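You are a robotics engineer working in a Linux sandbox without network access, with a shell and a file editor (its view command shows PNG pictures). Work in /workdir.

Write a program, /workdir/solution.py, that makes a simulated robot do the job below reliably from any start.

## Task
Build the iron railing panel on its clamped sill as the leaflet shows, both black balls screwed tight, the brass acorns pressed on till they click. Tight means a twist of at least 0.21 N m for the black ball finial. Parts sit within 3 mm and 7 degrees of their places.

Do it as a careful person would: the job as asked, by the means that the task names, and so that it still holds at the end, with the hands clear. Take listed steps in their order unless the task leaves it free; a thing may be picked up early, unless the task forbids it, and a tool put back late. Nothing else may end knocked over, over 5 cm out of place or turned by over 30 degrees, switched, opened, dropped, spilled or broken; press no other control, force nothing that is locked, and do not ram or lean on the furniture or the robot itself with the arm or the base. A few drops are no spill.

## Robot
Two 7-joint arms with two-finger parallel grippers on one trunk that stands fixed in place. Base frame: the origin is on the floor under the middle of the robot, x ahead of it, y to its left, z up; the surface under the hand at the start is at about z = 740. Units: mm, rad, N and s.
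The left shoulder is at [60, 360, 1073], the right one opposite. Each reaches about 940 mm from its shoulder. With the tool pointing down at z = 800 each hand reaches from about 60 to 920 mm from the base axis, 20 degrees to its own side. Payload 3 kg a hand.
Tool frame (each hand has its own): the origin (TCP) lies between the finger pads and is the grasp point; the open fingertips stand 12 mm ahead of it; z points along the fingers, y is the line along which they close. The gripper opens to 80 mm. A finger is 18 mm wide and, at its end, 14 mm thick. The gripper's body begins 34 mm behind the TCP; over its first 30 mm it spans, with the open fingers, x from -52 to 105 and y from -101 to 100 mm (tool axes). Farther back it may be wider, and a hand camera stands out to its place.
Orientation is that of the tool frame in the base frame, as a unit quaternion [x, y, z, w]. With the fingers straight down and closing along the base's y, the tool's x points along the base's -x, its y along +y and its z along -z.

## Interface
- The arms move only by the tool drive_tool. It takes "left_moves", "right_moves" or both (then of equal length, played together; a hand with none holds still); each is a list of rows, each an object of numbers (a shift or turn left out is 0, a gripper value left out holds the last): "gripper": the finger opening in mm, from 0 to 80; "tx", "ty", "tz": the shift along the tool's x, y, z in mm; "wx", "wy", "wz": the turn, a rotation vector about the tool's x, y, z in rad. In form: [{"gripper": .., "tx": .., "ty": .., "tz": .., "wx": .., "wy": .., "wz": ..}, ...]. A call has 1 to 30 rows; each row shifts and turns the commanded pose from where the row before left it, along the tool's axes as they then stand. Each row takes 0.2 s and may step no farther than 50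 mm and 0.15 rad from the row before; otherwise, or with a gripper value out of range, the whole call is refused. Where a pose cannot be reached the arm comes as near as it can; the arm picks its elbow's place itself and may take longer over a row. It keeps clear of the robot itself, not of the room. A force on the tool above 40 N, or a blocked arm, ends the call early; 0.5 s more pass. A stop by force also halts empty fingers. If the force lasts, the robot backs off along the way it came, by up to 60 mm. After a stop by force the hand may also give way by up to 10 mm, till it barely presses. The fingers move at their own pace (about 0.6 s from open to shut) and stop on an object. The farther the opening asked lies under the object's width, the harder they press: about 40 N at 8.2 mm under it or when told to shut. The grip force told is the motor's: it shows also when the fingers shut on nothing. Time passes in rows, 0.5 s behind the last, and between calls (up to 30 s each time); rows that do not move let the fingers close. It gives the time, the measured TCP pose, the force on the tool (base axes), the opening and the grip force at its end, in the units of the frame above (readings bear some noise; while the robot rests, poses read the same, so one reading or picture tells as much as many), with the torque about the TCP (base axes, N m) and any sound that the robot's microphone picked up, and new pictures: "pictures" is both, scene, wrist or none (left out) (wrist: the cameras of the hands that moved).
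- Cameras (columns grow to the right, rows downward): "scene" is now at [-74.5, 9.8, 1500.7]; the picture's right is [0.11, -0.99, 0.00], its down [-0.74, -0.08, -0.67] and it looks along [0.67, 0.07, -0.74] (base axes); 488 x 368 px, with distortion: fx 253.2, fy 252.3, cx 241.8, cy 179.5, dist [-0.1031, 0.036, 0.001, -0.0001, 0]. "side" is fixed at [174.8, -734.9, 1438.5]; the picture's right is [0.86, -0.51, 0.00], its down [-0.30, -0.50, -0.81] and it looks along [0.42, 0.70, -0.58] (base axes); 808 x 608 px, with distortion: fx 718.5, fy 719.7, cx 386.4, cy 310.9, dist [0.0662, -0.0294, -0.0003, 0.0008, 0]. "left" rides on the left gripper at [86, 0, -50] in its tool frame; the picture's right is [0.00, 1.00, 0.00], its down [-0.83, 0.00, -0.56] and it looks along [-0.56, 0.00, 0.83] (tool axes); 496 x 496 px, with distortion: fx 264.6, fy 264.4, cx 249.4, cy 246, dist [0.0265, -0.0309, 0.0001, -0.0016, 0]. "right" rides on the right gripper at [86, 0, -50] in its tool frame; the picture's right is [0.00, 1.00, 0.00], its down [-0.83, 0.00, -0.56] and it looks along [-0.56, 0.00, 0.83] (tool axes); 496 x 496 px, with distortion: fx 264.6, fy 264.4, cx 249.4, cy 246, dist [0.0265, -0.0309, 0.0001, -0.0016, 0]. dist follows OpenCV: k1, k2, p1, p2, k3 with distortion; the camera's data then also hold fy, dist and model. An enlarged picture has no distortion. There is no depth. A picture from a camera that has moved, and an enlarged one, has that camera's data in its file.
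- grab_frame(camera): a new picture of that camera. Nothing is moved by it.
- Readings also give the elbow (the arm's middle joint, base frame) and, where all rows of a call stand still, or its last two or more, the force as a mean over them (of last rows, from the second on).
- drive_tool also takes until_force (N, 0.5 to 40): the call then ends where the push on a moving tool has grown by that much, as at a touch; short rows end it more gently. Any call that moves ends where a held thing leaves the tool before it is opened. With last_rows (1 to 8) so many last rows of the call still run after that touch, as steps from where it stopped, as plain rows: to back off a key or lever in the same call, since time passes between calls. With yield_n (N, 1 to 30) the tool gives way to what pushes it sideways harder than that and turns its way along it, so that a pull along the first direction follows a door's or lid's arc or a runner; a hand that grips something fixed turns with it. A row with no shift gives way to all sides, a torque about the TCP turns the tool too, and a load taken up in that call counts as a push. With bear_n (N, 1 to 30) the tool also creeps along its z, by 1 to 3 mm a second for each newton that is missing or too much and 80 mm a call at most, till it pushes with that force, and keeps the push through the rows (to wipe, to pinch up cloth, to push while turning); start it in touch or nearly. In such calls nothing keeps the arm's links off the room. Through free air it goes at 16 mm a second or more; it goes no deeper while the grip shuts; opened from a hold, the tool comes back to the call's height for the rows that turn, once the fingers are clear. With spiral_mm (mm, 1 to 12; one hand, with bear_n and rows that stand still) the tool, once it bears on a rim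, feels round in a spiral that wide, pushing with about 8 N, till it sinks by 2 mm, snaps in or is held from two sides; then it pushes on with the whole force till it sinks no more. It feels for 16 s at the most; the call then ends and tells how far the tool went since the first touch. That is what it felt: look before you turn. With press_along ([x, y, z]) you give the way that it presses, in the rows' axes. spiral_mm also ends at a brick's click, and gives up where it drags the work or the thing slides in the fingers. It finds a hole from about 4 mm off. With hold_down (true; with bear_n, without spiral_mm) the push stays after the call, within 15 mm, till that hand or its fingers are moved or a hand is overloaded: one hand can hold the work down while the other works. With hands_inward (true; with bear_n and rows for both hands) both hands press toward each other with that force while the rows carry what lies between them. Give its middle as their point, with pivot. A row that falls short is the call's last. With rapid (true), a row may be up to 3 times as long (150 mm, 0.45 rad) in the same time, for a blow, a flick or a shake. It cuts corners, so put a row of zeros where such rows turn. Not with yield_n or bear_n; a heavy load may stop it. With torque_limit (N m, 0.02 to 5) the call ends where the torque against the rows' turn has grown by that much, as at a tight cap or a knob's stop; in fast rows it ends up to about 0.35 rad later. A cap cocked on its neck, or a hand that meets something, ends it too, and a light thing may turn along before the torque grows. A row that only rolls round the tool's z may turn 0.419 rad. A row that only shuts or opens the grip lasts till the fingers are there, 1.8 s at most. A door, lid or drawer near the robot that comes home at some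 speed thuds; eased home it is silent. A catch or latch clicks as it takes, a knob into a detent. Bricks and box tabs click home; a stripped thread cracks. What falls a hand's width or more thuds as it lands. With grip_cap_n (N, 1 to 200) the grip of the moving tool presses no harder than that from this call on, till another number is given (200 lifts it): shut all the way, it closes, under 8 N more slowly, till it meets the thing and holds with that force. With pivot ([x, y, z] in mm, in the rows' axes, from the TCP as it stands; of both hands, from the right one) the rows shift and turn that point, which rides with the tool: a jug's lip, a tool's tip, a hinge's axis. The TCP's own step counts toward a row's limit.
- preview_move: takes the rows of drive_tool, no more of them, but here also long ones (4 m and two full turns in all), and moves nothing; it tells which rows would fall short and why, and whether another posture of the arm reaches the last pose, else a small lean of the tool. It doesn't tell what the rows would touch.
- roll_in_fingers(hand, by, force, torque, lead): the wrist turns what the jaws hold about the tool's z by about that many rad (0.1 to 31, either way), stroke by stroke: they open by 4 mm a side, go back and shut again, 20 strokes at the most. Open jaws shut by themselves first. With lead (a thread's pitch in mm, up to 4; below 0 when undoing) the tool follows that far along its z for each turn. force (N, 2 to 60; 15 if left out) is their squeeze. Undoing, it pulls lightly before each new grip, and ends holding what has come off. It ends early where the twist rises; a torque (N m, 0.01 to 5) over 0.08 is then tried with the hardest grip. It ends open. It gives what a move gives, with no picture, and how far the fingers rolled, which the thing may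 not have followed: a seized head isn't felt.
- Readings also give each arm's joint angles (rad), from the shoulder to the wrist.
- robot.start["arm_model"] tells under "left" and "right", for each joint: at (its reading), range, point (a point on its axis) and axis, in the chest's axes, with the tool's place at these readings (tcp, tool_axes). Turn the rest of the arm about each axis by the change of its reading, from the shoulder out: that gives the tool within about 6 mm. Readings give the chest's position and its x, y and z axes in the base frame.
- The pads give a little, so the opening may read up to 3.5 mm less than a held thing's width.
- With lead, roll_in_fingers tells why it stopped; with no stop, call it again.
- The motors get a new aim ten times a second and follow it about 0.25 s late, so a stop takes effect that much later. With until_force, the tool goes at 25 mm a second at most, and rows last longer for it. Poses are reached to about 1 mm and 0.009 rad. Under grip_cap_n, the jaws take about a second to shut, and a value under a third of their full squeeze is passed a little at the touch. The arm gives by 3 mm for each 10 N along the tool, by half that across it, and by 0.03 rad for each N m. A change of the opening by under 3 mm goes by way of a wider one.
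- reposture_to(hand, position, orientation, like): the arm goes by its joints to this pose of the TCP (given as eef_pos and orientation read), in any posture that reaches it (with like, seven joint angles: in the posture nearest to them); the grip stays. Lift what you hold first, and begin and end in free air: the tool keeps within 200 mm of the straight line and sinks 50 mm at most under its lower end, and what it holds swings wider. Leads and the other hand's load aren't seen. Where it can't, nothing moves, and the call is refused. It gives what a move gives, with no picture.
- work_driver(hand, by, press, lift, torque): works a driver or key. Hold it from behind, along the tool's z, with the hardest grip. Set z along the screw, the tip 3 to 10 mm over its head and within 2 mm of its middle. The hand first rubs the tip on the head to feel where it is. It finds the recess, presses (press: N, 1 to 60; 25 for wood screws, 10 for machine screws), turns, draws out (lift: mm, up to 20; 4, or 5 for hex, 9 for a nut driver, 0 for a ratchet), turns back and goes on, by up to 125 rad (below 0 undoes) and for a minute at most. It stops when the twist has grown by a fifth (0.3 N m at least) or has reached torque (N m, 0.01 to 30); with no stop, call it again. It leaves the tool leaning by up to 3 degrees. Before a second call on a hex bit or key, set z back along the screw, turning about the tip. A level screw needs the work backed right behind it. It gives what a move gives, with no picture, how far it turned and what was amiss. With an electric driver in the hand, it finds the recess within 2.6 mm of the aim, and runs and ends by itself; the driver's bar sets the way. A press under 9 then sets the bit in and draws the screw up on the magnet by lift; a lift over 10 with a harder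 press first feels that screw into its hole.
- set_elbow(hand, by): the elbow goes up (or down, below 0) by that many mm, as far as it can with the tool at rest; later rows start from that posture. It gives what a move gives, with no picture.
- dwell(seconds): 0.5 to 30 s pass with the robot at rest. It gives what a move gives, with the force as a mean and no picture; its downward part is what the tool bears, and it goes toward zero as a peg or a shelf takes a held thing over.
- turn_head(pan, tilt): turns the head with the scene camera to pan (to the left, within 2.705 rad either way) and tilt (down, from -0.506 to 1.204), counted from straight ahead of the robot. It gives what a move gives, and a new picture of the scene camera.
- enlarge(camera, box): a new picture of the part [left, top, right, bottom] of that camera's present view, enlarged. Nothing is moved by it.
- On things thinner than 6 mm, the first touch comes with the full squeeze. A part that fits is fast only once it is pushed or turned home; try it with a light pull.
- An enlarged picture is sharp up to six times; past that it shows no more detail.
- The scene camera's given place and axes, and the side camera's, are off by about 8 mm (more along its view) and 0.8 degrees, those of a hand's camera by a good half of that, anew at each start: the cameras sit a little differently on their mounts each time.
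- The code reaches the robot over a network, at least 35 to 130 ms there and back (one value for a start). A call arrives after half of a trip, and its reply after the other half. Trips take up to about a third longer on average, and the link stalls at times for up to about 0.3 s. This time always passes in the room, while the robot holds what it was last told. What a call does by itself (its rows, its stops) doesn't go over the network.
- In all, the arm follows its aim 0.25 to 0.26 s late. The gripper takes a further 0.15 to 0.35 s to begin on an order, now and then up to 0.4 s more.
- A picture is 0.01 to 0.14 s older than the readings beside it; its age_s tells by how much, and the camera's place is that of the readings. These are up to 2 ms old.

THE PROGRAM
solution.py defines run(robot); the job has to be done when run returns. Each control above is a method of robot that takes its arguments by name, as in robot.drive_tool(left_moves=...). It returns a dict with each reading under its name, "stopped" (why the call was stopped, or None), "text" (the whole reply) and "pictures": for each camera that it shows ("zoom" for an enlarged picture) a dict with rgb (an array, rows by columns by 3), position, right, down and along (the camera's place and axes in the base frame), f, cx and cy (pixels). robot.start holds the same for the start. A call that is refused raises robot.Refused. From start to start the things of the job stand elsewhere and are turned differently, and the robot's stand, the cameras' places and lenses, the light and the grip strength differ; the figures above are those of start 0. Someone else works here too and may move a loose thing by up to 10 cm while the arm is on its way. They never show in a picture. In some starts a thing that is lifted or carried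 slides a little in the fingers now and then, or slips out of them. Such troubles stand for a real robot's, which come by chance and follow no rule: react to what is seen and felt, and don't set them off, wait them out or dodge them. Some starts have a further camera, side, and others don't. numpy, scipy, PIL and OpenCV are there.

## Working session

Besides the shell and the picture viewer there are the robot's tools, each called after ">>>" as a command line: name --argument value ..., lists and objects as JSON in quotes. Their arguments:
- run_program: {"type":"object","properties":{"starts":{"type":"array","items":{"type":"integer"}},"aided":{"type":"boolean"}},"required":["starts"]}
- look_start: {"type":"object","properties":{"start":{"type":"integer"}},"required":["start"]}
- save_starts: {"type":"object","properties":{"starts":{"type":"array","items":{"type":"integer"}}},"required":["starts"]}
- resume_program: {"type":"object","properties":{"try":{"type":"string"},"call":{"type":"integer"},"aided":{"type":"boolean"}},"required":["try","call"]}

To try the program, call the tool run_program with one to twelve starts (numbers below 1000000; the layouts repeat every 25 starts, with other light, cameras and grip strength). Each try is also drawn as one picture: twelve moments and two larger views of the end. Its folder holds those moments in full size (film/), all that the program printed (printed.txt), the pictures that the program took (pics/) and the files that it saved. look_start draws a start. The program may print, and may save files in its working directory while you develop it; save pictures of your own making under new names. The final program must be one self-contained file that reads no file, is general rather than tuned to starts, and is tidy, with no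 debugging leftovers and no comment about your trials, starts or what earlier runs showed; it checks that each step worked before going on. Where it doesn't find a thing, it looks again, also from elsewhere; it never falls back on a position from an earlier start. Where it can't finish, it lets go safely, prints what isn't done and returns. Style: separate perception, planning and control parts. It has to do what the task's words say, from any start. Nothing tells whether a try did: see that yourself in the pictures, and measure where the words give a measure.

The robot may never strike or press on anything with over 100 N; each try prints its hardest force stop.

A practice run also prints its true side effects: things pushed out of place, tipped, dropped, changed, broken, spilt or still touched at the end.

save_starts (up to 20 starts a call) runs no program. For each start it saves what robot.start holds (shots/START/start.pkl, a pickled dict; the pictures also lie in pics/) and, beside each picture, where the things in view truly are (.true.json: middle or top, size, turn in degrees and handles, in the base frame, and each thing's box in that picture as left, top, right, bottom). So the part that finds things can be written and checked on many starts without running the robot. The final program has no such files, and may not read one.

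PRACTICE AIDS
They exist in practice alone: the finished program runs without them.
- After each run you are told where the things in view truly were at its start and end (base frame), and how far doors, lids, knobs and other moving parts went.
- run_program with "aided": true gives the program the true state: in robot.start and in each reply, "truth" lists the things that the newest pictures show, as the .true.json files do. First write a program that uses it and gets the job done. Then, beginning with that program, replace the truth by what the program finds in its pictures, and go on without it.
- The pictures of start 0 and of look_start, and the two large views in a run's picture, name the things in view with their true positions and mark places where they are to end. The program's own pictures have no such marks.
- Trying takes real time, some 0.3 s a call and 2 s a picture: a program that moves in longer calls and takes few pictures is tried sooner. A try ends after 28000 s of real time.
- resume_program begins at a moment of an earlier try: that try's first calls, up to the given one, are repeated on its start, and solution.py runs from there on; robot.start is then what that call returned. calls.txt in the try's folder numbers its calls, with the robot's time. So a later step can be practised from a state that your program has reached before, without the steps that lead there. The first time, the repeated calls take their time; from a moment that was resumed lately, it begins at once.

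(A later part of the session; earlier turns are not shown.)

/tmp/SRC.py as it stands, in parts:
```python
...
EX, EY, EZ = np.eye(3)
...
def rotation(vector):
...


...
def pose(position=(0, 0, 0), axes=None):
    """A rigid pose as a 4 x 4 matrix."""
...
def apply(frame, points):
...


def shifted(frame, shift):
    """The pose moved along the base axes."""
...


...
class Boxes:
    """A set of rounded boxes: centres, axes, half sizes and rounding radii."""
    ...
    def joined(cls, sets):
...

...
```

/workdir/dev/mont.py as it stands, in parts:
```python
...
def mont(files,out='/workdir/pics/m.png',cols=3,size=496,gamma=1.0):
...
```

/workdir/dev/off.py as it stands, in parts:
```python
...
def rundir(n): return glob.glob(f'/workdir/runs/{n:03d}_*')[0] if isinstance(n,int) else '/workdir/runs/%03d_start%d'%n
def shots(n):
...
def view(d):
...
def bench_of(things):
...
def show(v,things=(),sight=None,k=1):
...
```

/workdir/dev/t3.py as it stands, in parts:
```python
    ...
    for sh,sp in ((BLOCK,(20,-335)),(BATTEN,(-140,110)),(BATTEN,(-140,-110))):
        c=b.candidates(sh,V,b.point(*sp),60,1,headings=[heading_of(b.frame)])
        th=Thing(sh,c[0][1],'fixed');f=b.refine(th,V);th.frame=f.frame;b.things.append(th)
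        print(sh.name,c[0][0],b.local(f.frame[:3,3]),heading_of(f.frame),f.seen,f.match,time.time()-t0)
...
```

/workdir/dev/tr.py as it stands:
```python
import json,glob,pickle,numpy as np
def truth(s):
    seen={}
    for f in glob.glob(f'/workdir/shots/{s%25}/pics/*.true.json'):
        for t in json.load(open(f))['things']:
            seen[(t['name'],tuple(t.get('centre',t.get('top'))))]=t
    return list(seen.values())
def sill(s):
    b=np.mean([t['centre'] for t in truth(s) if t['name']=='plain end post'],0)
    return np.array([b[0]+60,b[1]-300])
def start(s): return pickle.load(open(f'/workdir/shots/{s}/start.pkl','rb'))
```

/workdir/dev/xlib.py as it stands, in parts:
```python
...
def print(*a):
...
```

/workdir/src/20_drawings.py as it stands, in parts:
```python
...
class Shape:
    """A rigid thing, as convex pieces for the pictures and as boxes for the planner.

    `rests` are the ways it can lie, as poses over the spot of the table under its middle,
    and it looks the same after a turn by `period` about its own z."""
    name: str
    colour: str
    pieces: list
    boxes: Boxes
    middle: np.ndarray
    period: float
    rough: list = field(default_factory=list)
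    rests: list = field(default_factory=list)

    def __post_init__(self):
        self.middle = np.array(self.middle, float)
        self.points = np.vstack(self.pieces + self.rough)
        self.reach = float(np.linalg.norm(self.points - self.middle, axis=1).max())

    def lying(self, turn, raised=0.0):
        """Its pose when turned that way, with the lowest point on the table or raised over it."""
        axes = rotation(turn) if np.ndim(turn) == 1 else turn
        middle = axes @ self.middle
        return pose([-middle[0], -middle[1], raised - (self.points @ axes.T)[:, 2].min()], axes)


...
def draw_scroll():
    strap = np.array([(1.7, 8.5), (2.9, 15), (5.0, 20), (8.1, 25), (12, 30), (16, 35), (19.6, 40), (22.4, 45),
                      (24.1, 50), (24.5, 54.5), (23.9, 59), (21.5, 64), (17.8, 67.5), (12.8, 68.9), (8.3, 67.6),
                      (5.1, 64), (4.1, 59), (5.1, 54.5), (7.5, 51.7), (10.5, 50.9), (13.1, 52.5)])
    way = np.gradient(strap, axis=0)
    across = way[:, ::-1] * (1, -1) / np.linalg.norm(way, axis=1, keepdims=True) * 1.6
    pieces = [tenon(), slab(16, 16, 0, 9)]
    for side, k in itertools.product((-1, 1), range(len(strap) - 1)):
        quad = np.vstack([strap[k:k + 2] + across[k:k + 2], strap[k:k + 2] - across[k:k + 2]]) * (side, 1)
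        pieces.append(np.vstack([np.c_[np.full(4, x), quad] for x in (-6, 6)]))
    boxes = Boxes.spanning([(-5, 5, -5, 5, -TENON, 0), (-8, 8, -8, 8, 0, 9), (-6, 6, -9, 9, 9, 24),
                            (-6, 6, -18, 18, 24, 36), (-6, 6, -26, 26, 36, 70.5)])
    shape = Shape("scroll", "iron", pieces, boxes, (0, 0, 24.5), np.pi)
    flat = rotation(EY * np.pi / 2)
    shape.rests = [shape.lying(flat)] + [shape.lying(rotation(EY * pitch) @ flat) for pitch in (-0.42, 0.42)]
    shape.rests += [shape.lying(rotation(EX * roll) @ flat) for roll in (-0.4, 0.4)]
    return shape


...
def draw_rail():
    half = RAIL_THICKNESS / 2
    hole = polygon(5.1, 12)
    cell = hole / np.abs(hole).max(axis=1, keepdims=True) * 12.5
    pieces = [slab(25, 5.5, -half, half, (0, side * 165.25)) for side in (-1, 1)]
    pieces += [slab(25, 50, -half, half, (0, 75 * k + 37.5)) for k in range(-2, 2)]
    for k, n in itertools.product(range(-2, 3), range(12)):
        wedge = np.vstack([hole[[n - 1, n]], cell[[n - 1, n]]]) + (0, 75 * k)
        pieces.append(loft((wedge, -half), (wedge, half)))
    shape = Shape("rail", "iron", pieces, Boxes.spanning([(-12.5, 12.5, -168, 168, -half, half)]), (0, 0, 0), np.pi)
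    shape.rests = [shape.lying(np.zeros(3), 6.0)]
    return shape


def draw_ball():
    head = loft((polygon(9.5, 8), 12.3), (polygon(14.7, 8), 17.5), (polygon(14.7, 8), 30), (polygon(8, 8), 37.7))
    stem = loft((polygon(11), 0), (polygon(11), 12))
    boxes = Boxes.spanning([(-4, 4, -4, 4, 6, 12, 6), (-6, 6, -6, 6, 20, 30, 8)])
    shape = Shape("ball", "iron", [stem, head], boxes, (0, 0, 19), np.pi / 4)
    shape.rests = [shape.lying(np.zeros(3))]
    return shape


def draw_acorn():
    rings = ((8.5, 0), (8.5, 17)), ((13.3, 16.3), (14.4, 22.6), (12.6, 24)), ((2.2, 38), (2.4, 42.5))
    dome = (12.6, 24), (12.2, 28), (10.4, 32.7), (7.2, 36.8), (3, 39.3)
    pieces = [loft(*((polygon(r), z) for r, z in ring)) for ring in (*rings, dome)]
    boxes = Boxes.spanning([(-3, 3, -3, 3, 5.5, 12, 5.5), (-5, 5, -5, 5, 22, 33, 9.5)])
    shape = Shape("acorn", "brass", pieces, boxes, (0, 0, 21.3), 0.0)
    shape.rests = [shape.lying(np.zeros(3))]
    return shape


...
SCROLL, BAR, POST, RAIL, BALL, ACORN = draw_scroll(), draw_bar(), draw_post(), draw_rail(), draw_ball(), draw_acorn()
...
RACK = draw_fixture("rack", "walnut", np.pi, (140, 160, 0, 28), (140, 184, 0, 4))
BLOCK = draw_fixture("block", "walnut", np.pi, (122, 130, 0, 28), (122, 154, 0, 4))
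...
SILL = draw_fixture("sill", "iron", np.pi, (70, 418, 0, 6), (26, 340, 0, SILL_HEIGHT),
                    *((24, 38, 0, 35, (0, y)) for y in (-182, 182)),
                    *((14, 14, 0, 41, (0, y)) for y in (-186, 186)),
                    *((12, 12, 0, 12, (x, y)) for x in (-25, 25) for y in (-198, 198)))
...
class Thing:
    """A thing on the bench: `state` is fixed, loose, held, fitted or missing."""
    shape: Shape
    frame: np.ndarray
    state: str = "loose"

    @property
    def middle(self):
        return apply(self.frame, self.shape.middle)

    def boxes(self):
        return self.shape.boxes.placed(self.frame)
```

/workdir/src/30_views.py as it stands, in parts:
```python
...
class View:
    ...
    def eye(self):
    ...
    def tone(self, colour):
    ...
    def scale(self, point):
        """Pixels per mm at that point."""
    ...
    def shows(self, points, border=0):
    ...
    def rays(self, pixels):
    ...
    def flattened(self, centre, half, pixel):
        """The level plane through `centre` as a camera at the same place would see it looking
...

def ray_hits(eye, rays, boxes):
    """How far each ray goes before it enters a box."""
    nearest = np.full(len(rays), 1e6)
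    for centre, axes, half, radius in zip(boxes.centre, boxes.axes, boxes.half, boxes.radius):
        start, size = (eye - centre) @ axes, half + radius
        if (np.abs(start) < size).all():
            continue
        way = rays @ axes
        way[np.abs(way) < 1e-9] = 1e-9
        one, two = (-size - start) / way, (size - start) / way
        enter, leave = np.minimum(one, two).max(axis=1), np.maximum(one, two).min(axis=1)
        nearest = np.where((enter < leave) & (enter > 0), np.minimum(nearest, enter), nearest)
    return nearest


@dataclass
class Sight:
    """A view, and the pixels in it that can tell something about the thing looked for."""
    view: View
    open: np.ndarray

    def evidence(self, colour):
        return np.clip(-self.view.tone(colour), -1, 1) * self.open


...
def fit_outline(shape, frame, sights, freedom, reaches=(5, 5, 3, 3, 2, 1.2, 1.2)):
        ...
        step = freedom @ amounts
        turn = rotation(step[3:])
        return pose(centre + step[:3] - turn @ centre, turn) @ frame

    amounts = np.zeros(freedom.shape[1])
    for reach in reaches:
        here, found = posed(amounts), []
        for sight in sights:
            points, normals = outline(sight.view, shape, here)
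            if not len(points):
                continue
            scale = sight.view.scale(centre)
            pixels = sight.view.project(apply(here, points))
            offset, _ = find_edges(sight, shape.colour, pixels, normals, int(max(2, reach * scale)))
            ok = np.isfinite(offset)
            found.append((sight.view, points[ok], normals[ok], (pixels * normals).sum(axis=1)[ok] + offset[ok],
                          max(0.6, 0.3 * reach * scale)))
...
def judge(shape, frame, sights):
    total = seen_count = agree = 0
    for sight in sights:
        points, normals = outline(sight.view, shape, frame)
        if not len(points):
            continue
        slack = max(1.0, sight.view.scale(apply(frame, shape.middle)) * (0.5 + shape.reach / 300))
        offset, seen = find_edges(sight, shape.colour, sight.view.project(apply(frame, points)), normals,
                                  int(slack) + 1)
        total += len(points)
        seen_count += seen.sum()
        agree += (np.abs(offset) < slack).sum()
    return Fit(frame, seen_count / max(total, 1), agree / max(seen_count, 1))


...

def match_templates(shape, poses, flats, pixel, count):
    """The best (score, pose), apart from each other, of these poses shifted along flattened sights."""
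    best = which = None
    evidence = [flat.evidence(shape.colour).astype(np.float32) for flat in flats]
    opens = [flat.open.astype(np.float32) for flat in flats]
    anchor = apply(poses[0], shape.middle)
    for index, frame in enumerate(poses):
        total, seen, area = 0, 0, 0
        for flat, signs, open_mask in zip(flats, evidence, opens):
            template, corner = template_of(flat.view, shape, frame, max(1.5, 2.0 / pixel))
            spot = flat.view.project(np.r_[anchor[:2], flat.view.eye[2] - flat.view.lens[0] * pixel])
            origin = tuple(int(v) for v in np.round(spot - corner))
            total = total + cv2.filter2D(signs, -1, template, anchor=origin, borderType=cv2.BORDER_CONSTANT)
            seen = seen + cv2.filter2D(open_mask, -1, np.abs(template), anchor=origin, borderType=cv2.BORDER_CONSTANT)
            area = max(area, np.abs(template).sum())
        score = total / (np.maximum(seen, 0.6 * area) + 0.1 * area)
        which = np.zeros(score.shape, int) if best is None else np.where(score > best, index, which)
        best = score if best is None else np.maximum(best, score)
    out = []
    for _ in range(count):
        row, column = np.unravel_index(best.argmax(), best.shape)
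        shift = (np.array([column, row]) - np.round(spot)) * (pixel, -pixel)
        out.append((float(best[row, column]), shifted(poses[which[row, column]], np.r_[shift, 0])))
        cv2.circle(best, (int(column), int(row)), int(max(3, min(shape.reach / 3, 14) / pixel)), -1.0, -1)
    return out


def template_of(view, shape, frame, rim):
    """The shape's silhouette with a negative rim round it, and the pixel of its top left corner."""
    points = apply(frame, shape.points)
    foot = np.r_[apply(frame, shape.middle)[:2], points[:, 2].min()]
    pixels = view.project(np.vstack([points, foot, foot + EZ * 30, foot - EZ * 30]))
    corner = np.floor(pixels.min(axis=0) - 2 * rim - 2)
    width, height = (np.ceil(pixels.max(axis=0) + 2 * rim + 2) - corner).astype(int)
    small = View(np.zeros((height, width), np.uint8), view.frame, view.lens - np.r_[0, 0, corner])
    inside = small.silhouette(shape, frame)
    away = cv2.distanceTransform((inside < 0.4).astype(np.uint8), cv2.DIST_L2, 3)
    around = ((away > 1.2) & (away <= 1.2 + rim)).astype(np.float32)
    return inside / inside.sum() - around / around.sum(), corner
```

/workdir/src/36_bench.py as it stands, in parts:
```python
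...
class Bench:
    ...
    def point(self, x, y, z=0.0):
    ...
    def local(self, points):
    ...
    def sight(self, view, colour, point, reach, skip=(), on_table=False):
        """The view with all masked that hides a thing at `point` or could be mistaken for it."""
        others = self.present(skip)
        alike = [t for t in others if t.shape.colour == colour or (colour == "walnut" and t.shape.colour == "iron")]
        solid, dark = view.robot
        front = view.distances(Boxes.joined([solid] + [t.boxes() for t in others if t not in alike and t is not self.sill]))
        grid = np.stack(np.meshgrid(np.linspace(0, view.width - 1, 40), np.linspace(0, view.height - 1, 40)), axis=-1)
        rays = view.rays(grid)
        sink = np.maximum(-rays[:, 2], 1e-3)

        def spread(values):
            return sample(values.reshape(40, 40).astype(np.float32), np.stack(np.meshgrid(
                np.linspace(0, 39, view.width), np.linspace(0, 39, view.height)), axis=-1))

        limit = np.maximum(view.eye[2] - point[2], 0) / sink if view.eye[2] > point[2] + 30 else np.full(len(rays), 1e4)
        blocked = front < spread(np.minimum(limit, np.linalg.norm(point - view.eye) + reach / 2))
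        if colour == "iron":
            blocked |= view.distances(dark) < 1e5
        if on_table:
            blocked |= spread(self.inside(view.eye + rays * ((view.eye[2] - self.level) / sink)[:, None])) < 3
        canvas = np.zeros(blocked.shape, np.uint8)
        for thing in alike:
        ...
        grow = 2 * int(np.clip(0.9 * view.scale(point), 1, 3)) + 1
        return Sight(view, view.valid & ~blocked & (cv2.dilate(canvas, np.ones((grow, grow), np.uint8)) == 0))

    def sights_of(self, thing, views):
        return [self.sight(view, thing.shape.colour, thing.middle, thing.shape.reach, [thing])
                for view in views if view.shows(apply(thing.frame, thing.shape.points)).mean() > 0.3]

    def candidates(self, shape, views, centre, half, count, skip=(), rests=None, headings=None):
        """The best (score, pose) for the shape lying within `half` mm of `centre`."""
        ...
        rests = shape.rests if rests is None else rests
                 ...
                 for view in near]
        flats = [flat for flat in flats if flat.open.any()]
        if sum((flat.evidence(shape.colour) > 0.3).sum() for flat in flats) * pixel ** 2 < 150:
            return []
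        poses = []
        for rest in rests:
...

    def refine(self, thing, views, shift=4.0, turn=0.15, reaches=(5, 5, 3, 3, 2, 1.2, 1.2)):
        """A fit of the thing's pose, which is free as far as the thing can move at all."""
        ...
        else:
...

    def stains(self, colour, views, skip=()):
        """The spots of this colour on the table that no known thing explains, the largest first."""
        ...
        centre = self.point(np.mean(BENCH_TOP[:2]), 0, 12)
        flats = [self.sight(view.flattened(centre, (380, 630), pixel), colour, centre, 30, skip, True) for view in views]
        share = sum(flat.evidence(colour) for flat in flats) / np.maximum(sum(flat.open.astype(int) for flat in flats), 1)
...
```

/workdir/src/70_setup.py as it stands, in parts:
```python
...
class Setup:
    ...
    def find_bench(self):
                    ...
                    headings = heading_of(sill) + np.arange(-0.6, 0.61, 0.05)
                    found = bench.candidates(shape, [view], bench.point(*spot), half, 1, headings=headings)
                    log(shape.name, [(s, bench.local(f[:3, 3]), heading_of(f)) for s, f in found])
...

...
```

View /workdir/pics/m.png

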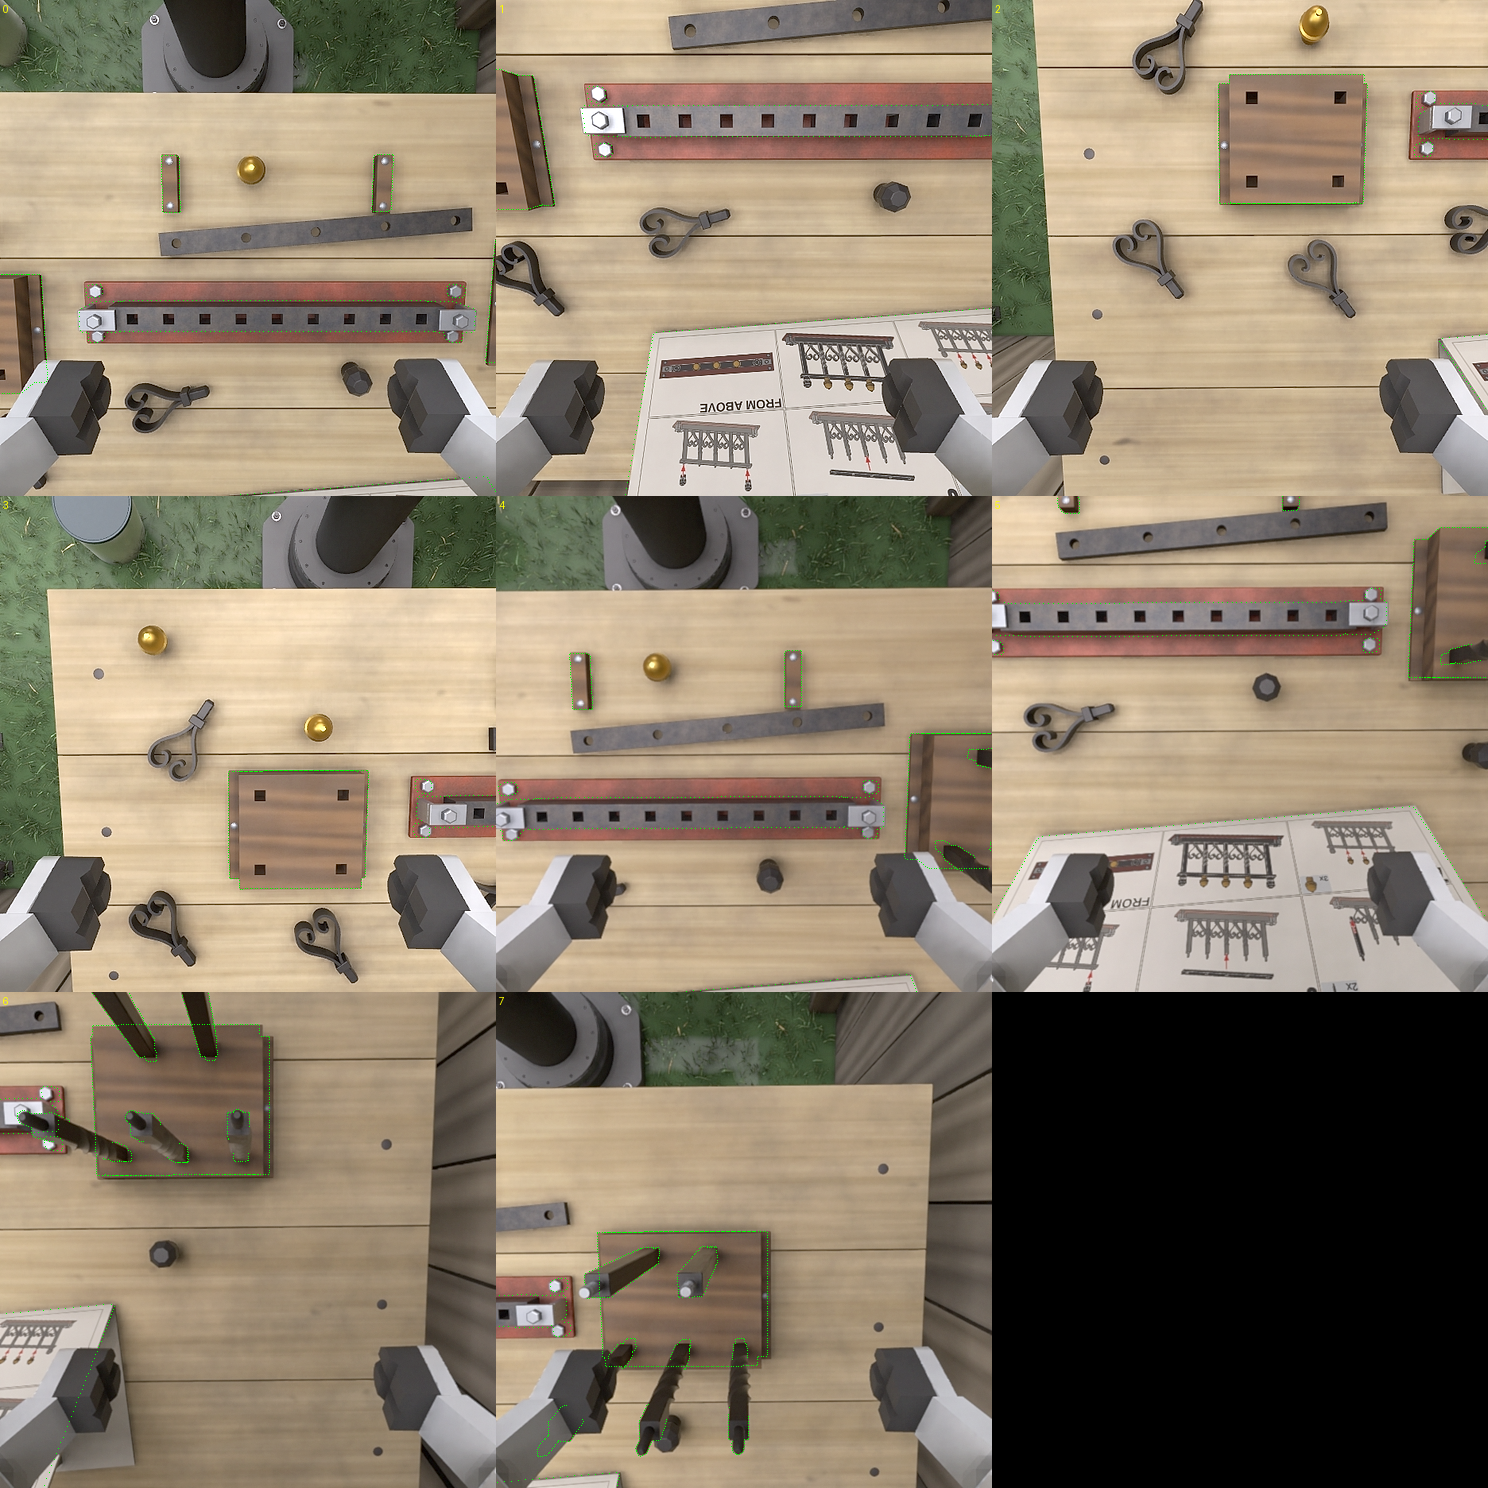

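```bash
cd /workdir; python3 - <<'E'
s=open('src/30_views.py').read()
s=s.replace('''    """A view, and the pixels in it that can tell something about the thing looked for."""
    view: View
    open: np.ndarray

    def evidence(self, colour):
        return np.clip(-self.view.tone(colour), -1, 1) * self.open
''','''    """A view, the pixels in it that can tell something about the thing looked for, and the
    boxes that this thing may stand in or behind."""
    view: View
    open: np.ndarray
    screens: Boxes

    def evidence(self, colour):
        return np.clip(-self.view.tone(colour), -1, 1) * self.open

    def outline(self, shape, frame):
        points, normals = outline(self.view, shape, frame)
        way = apply(frame, points) - self.view.eye
        length = np.linalg.norm(way, axis=1)
        bare = ray_hits(self.view.eye, way / length[:, None], self.screens) > length - 1.0
        return points[bare], normals[bare]
''')
s=s.replace("points, normals = outline(sight.view, shape, here)","points, normals = sight.outline(shape, here)")
s=s.replace("points, normals = outline(sight.view, shape, frame)\n        if not len(points):\n            continue\n        slack","points, normals = sight.outline(shape, frame)\n        if not len(points):\n            continue\n        slack")
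s=s.replace('''def ray_hits(eye, rays, boxes):
    """How far each ray goes before it enters a box."""
    nearest = np.full(len(rays), 1e6)
    for centre, axes, half, radius in zip(boxes.centre, boxes.axes, boxes.half, boxes.radius):
        start, size = (eye - centre) @ axes, half + radius
        if (np.abs(start) < size).all():
            continue
        way = rays @ axes
        way[np.abs(way) < 1e-9] = 1e-9
        one, two = (-size - start) / way, (size - start) / way
        enter, leave = np.minimum(one, two).max(axis=1), np.maximum(one, two).min(axis=1)
        nearest = np.where((enter < leave) & (enter > 0), np.minimum(nearest, enter), nearest)
    return nearest
''','''def ray_hits(eye, rays, boxes):
    """How far each ray goes before it enters a box."""
    nearest = np.full(len(rays), 1e6)
    size, offset = boxes.half + boxes.radius[:, None], boxes.centre - eye
    bound, distance = (size ** 2).sum(axis=1), (offset ** 2).sum(axis=1)
    ray, box = np.nonzero((distance - np.maximum(rays @ offset.T, 0) ** 2 < bound))
    start = -np.einsum("mi,mij->mj", offset, boxes.axes)[box]
    way = np.einsum("pi,pij->pj", rays[ray], boxes.axes[box])
    way[np.abs(way) < 1e-9] = 1e-9
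    one, two = (-size[box] - start) / way, (size[box] - start) / way
    enter, leave = np.minimum(one, two).max(axis=1), np.maximum(one, two).min(axis=1)
    hit = (enter < leave) & (enter > 0)
    np.minimum.at(nearest, ray[hit], enter[hit])
    return nearest
''')
open('src/30_views.py','w').write(s)

s=open('src/20_drawings.py').read()
s=s.replace('''    `rests` are the ways it can lie, as poses over the spot of the table under its middle,
    and it looks''','''    `rests` are the ways it can lie, the usual one first, as poses over the spot of the table
    under its middle. It looks''')
s=s.replace('''    shape.rests = [shape.lying(flat)] + [shape.lying(rotation(EY * pitch) @ flat) for pitch in (-0.42, 0.42)]
    shape.rests += [shape.lying(rotation(EX * roll) @ flat) for roll in (-0.4, 0.4)]
''','''    leans = [(0, 0), (0.42, 0), (-0.42, 0), (0, 0.45), (0, -0.45), (-0.15, 0.9), (-0.15, -0.9), (-0.25, 1.4), (-0.25, -1.4)]
    shape.rests = [shape.lying(rotation(EY * pitch) @ rotation(EX * roll) @ flat) for pitch, roll in leans]
''')
s=s.replace('''    shape = Shape("ball", "iron", [stem, head], boxes, (0, 0, 19), np.pi / 4)
    shape.rests = [shape.lying(np.zeros(3))]''','''    shape = Shape("ball", "iron", [stem, head], boxes, (0, 0, 19), np.pi / 4)
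    shape.rests = [shape.lying(EY * pitch) for pitch in (0, 1.45, 2.3, np.pi)]''')
s=s.replace('''    shape = Shape("acorn", "brass", pieces, boxes, (0, 0, 21.3), 0.0)
    shape.rests = [shape.lying(np.zeros(3))]''','''    shape = Shape("acorn", "brass", pieces, boxes, (0, 0, 21.3), 0.0)
    shape.rests = [shape.lying(EY * pitch) for pitch in (0, 1.3, 1.9)]''')
s=s.replace('''    shape.rests = [shape.lying(np.zeros(3), 6.0)]''','''    shape.rests = [shape.lying(np.zeros(3), 6.0), shape.lying(EY * np.pi / 2)]''')
s=s.replace('''    state: str = "loose"
''','''    state: str = "loose"
    views: list = field(default_factory=list)
''')
s=s.replace('''    """A thing on the bench: `state` is fixed, loose, held, fitted or missing."""''','''    """A thing on the bench and the views that show it there; it is fixed, loose, held, fitted or missing."""''')
open('src/20_drawings.py','w').write(s)

s=open('src/36_bench.py').read()
s=s.replace('''        return Sight(view, view.valid & ~blocked & (cv2.dilate(canvas, np.ones((grow, grow), np.uint8)) == 0))''',
'''        screens = Boxes.joined(t.boxes() for t in others if t.shape in (SILL, RACK, BLOCK, RAIL))
        return Sight(view, view.valid & ~blocked & (cv2.dilate(canvas, np.ones((grow, grow), np.uint8)) == 0), screens)''')
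s=s.replace("colour, centre, 30, skip, True) for view in views]","colour, centre, 3000, skip, True) for view in views]")
s=s.replace('''        flats = [flat for flat in flats if flat.open.any()]
        if sum((flat.evidence(shape.colour) > 0.3).sum() for flat in flats) * pixel ** 2 < 150:
            return []
''','''        flats = sorted(flats, key=lambda flat: -flat.open.sum() * (flat.view.eye[2] - spot[2]) ** 2
                       / np.linalg.norm(flat.view.eye - spot) ** 3)[:3]
        if sum((flat.evidence(shape.colour) > 0).sum() for flat in flats) * pixel ** 2 < 100:
            return []
''')
s=s.replace("for view in views if view.shows(apply(thing.frame, thing.shape.points)).mean() > 0.3]","for view in views if view.shows(apply(thing.frame, thing.shape.points)).mean() > 0.1]")
s+='''
    def search(self, shape, views, spot, half, rests):
        """The best fit of the shape lying near the spot, or None."""
        fits = []
        for rest in rests:
            for score, frame in self.candidates(shape, views, spot, half, 1, rests=[rest]):
                if score > 0.15:
                    fits.append((score, frame))
        fits = [self.refine(Thing(shape, frame), views, 5.0, 0.2) for _, frame in sorted(fits, key=lambda f: -f[0])[:3]]
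        return max((fit for fit in fits if fit.seen > 0.15), key=lambda fit: fit.match, default=None)
'''
open('src/36_bench.py','w').write(s)
E
cat > dev/t4.py <<'E'
from off import *
NAMES={'heart scroll':SCROLL,'punched top rail':RAIL,'black ball finial':BALL,'brass acorn finial':ACORN,'twisted bar':BAR,'plain end post':POST}
def err(th,T):
    c=[t for t in T if NAMES.get(t['name']) is th.shape];t=min(c,key=lambda t:np.linalg.norm(t['centre']-th.middle))
    return th.middle-t['centre'],round(np.degrees(np.arccos(th.frame[2,2]))),t['tilt']
if __name__=='__main__':
  for st in map(int,sys.argv[1:]):
    key=(8,st);S=shots(key);U=pickle.load(open(rundir(key)+'/setup.pkl','rb'))
    b=bench_of(pickle.load(open(f'/tmp/b{st}.pkl','rb')));V=[view(S[k]) for k in U['views']]
    T=tr.truth(st);t0=time.time()
    for sh in (RAIL,SCROLL,BALL,ACORN):
        for spot in b.stains(sh.colour,V)[:1 if sh is RAIL else 8]:
            f=b.search(sh,V,spot,170 if sh is RAIL else 40,sh.rests[:1])
            if f and f.match<.75: 
                m=f.match;f=b.search(sh,V,spot,170 if sh is RAIL else 40,sh.rests[1:]) or f;print('  first',m)
            if f:
                th=Thing(sh,f.frame);print(sh.name,b.local(spot)[:2].round(),'%.2f %.2f'%(f.seen,f.match),*err(th,T),'%.1f'%(time.time()-t0))
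                if f.match>.7:b.things.append(th)
    mont([show(v,b.things) for v in V],cols=3)
E
sed -i 's/    th=Thing(sh,c\[0\]\[1\]/    if not c: continue\n        th=Thing(sh,c[0][1]/' dev/t3.py;  python3 dev/t3.py 5 18 24 3 | grep -E '^(batten|bar|post|iron)' | cut -c1-200; python3 dev/t4.py 5 3
```

```text
batten 0.47933635115623474 [-141.19  111.81    0.  ] 0.0007200653773379453 0.6061776061776062 0.7006369426751592 0.9477155208587646
batten 0.4447621703147888 [-139.54 -112.04    0.  ] 0.005156266443629351 0.6192307692307693 0.8819875776397516 1.1320161819458008
bar [454.87 194.95 768.63] [ 0.02 -0.01 -0.01] 0.18501170960187355 0.6455696202531646 1.3238255977630615
bar [455.17 254.79 767.86] [-0.   -0.   -0.01] 1.0 0.824 1.4169929027557373
bar [454.78 314.73 767.71] [-0.    0.   -0.01] 1.0 0.7909090909090909 1.5093588829040527
post [353.51 225.07 768.53] [-0.    0.01  0.05] 0.2833935018050541 0.7261146496815286 1.6906733512878418
post [353.68 285.74 769.15] [0.   0.01 0.03] 0.6777777777777778 0.6147540983606558 1.77866530418396
iron [[-93.0, 114.0], [-81.0, -42.0], [-87.0, 24.0], [-75.0, -120.0], [-90.0, 69.0], [78.0, -90.0], [-49.0, 450.0], [-183.0, -169.0], [57.0, -183.0], [-72.0, -165.0], [137.0, 234.0], [-195.0, -214.0],
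batten 0.5109767913818359 [-141.04  112.      0.  ] 0.003063431420322184 0.7301587301587301 0.8840579710144928 0.683413028717041
batten 0.5325045585632324 [-139.24 -111.83    0.  ] 0.0029445573576645278 0.7421052631578947 0.8794326241134752 0.7971913814544678
bar [604.68 394.66 768.39] [0.01 0.   0.  ] 0.20253164556962025 0.75 0.9591846466064453
bar [605.89 454.69 768.23] [-0.   -0.   -0.01] 1.0 0.6885245901639344 1.0368616580963135
bar [604.84 514.82 767.88] [-0.    0.   -0.01] 1.0 0.7692307692307693 1.1149101257324219
post [504.5  424.35 768.51] [-0.    0.01  0.03] 0.3036053130929791 0.81875 1.261763095855713
post [504.32 484.08 768.08] [-0.    0.01  0.03] 0.7151162790697675 0.6666666666666666 1.3199384212493896
iron [[-93.0, 111.0], [-87.0, 63.0], [-96.0, 156.0], [-78.0, -42.0], [-84.0, 18.0], [-75.0, -87.0], [128.0, -504.0], [117.0, -147.0], [146.0, -315.0], [145.0, 312.0], [-55.0, -480.0], [75.0, 87.0], [1
batten 0.2956910729408264 [-139.1   112.18    0.  ] 0.006314967955721707 0.7315789473684211 0.5611510791366906 0.6680018901824951
bar [554.03 195.84 768.16] [ 0.02  0.   -0.02] 0.21307506053268765 0.7386363636363636 0.8189592361450195
bar [555.44 254.78 767.46] [-0.   -0.   -0.02] 1.0 0.8083333333333333 0.8742494583129883
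bar [554.17 315.09 767.43] [ 0.  0. -0.] 1.0 0.7788461538461539 0.9300625324249268
post [454.09 224.37 767.89] [-0.    0.01  0.01] 0.4753623188405797 0.7134146341463414 1.0380585193634033
post [454.05 284.13 767.62] [-0.    0.01  0.03] 0.7215909090909091 0.7165354330708661 1.1184206008911133
iron [[-132.0, -105.0], [-123.0, 75.0], [-126.0, 21.0], [-129.0, -24.0], [-135.0, -150.0], [135.0, -3.0], [-138.0, -195.0], [144.0, 204.0], [138.0, -48.0], [-213.0, 52.0], [-198.0, -131.0], [-207.0, -
batten 0.49637240171432495 [-140.69  111.94    0.  ] -0.001993513790368269 1.0 0.8583333333333333 0.9545488357543945
batten 0.2793501317501068 [-140.92 -111.83    0.  ] 0.010939608144008992 0.6557377049180327 0.525 1.0975151062011719
bar [605.41 344.77 767.67] [ 0.02 -0.01 -0.01] 0.19194312796208532 0.9135802469135802 1.2758231163024902
bar [605.57 404.44 768.1 ] [-0.   -0.   -0.02] 1.0 0.864 1.3585641384124756
bar [604.64 464.56 767.83] [-0.    0.01 -0.  ] 1.0 0.8272727272727273 1.4407923221588135
post [504.79 374.61 768.67] [-0.01  0.    0.05] 0.45325779036827196 0.91875 1.565061330795288
post [504.94 434.75 767.73] [ 0.   -0.01  0.02] 0.6864864864864865 0.6771653543307087 1.647038221359253
iron [[-93.0, 12.0], [-75.0, 111.0], [-84.0, 66.0], [-102.0, -33.0], [-111.0, -78.0], [-123.0, -156.0], [276.0, -381.0], [-48.0, -117.0], [279.0, -336.0], [-90.0, -465.0], [-198.0, -135.0], [180.0, 33
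scroll [-183. -169.] 0.86 0.88 [-0.81  0.89 -0.95] 89 91 12.8
  first 0.1729957805907173
ball [-93. 114.] 0.68 0.36 [-236.26  -86.     -8.26] 173 0 14.7
  first 0.30994152046783624
ball [ 78. -90.] 0.90 0.40 [ -69.5  -323.5    -7.51] 177 0 16.5
  first 0.6770833333333334
ball [-49. 450.] 1.00 0.67 [0.92 1.66 0.76] 173 0 17.4
acorn [ 130. -345.] 1.00 0.77 [0.51 0.43 0.45] 0 0 17.9
acorn [ -23. -222.] 1.00 0.83 [-0.51  0.15  0.45] 0 0 18.1
acorn [ -14. -465.] 1.00 0.76 [-0.84  0.07  0.45] 0 0 18.2
scroll [ 276. -381.] 0.35 0.93 [ 0.14  0.07 -1.67] 91 91 11.1
  first 0.20912547528517111
ball [ -48. -117.] 0.68 0.30 [ 141.18 -342.48    0.65] 176 0 13.6
  first 0.3465346534653465
ball [ -90. -465.] 1.00 0.46 [ 106.32 -681.1    -7.02] 174 0 14.2
acorn [-150. -330.] 1.00 0.80 [-0.35  0.56  0.18] 0 0 14.5/workdir/dev/t4.py:5: RuntimeWarning: invalid value encountered in arccos
  return th.middle-t['centre'],round(np.degrees(np.arccos(th.frame[2,2]))),t['tilt']
Traceback (most recent call last):
  File "/workdir/dev/t4.py", line 17, in <module>
    th=Thing(sh,f.frame);print(sh.name,b.local(spot)[:2].round(),'%.2f %.2f'%(f.seen,f.match),*err(th,T),'%.1f'%(time.time()-t0))
                                                                                               ~~~^^^^^^
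  File "/workdir/dev/t4.py", line 5, in err
    return th.middle-t['centre'],round(np.degrees(np.arccos(th.frame[2,2]))),t['tilt']
                                 ~~~~~^^^^^^^^^^^^^^^^^^^^^^^^^^^^^^^^^^^^^^
ValueError: cannot convert float NaN to integer
```

```bash
cd /workdir; python3 - <<'E'
s=open('src/30_views.py').read()
s=s.replace('''def match_templates(shape, poses, flats, pixel, count):
    """The best (score, pose), apart from each other, of these poses shifted along flattened sights."""
    best = which = None
''','''def match_templates(shape, poses, flats, pixel, half):
    """The best (score, pose) of these poses when shifted by up to `half` mm along flattened sights."""
    best = (-1.0, None)
''')
a=s.index("        which = np.zeros(score.shape, int) if best")
b=s.index("def template_of")
s=s[:a]+'''        row, column = (size // 2 for size in score.shape)
        span = int(half / pixel)
        _, peak, _, at = cv2.minMaxLoc(score[row - span:row + span + 1, column - span:column + span + 1])
        if peak > best[0]:
            best = (peak, shifted(frame, np.r_[(np.array(at) - span) * (pixel, -pixel), 0]))
    return best


'''+s[b:]
s=s.replace("    for index, frame in enumerate(poses):\n        total, seen","    for frame in poses:\n        total, seen")
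open('src/30_views.py','w').write(s)
s=open('src/36_bench.py').read()
a=s.index("    def candidates(");b=s.index("    def refine(")
s=s[:a]+'''    def candidates(self, shape, views, centre, half, rests, headings=None):
        """For each way of resting the best (score, pose) of the shape within `half` mm of `centre`."""
        pixel = 2.5 if shape is RAIL else float(np.clip(shape.reach / 32, 1.0, 4.0))
        spot = np.r_[centre[:2], self.level + apply(rests[0], shape.middle)[2]]
        near = [view for view in views if view.shows(spot, -0.5 * half * view.scale(spot)) and view.eye[2] > spot[2] + 60]
        flats = [self.sight(view.flattened(spot, half + shape.reach, pixel), shape.colour, spot, shape.reach, on_table=True)
                 for view in near]
        flats = sorted(flats, key=lambda flat: -flat.open.sum() * (flat.view.eye[2] - spot[2]) ** 2
                       / np.linalg.norm(flat.view.eye - spot) ** 3)[:3]
        if sum((flat.evidence(shape.colour) > 0).sum() for flat in flats) * pixel ** 2 < 100:
            return []
        found = []
        for rest in rests:
            period = shape.period if abs(rest[2, 2]) > 0.99 else 2 * np.pi
            turns = np.arange(0, period + 1e-6, np.clip(3.5 * pixel / shape.reach, 0.03, 0.4))
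            poses = [pose(np.r_[centre[:2], self.level], rotation(EZ * heading)) @ rest
                     for heading in (turns if headings is None else headings)]
            found.append(match_templates(shape, poses, flats, pixel, half))
        return sorted(found, key=lambda entry: -entry[0])

'''+s[b:]
a=s.index("        fits = []\n        for rest in rests:")
s=s[:a]+'''        fits = [self.refine(Thing(shape, frame), views, 5.0, 0.2)
                for score, frame in self.candidates(shape, views, spot, half, rests)[:3] if score > 0.1]
        return max((fit for fit in fits if fit.seen > 0.15), key=lambda fit: fit.match, default=None)
'''
open('src/36_bench.py','w').write(s)
s=open('src/70_setup.py').read()
s=s.replace("half, 1, headings=headings)","half, shape.rests, headings)")
open('src/70_setup.py','w').write(s)
E
sed -i 's/60,1,headings=/60,sh.rests,headings=/' dev/t3.py; sed -i 's/np.arccos(th.frame\[2,2\])/np.arccos(np.clip(th.frame[2,2],-1,1))/' dev/t4.py
cat > dev/t5.py <<'E'
from off import *
st=5
key=(8,st);S=shots(key);U=pickle.load(open(rundir(key)+'/setup.pkl','rb'))
b=bench_of(pickle.load(open(f'/tmp/b{st}.pkl','rb')));V=[view(S[k]) for k in U['views']]
for sh,p,h in((RAIL,(-93,114),170),(SCROLL,(78,-90),40),(SCROLL,(57,-183),40),(BALL,(-49,450),40)):
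    t=time.time();c=b.candidates(sh,V,b.point(*p),h,sh.rests[:1]);print(sh.name,[(s,b.local(apply(f,sh.middle))) for s,f in c],time.time()-t)
    th=Thing(sh,c[0][1]);f=b.refine(th,V,5,.2);print(f.seen,f.match);th.frame=f.frame;b.things.append(th)
ims=[]
for k in (0,1,7):
    v=V[k];ims+=[show(v,b.things[-4:]),np.dstack([(np.clip(v.tone('iron'),-2,2)*60+128).astype('uint8')]*3)]
mont(ims,cols=3)
E
python3 dev/t5.py
```

```text
rail [(0.8727862238883972, array([-5.25,  6.7 , 10.  ]))] 2.609654188156128
0.0017921146953405018 0.0
scroll [(0.5882291197776794, array([ 77.92, -55.14,   8.  ]))] 0.8730645179748535
0.9617169373549884 0.8721351025331725
scroll [(0.6425491571426392, array([  69.06, -154.18,    8.  ]))] 0.904022216796875
0.6253581661891118 0.8029782359679267
ball [(0.6057515144348145, array([-51.01, 453.  ,  19.  ]))] 0.061991214752197266
1.0 0.6597938144329897
```

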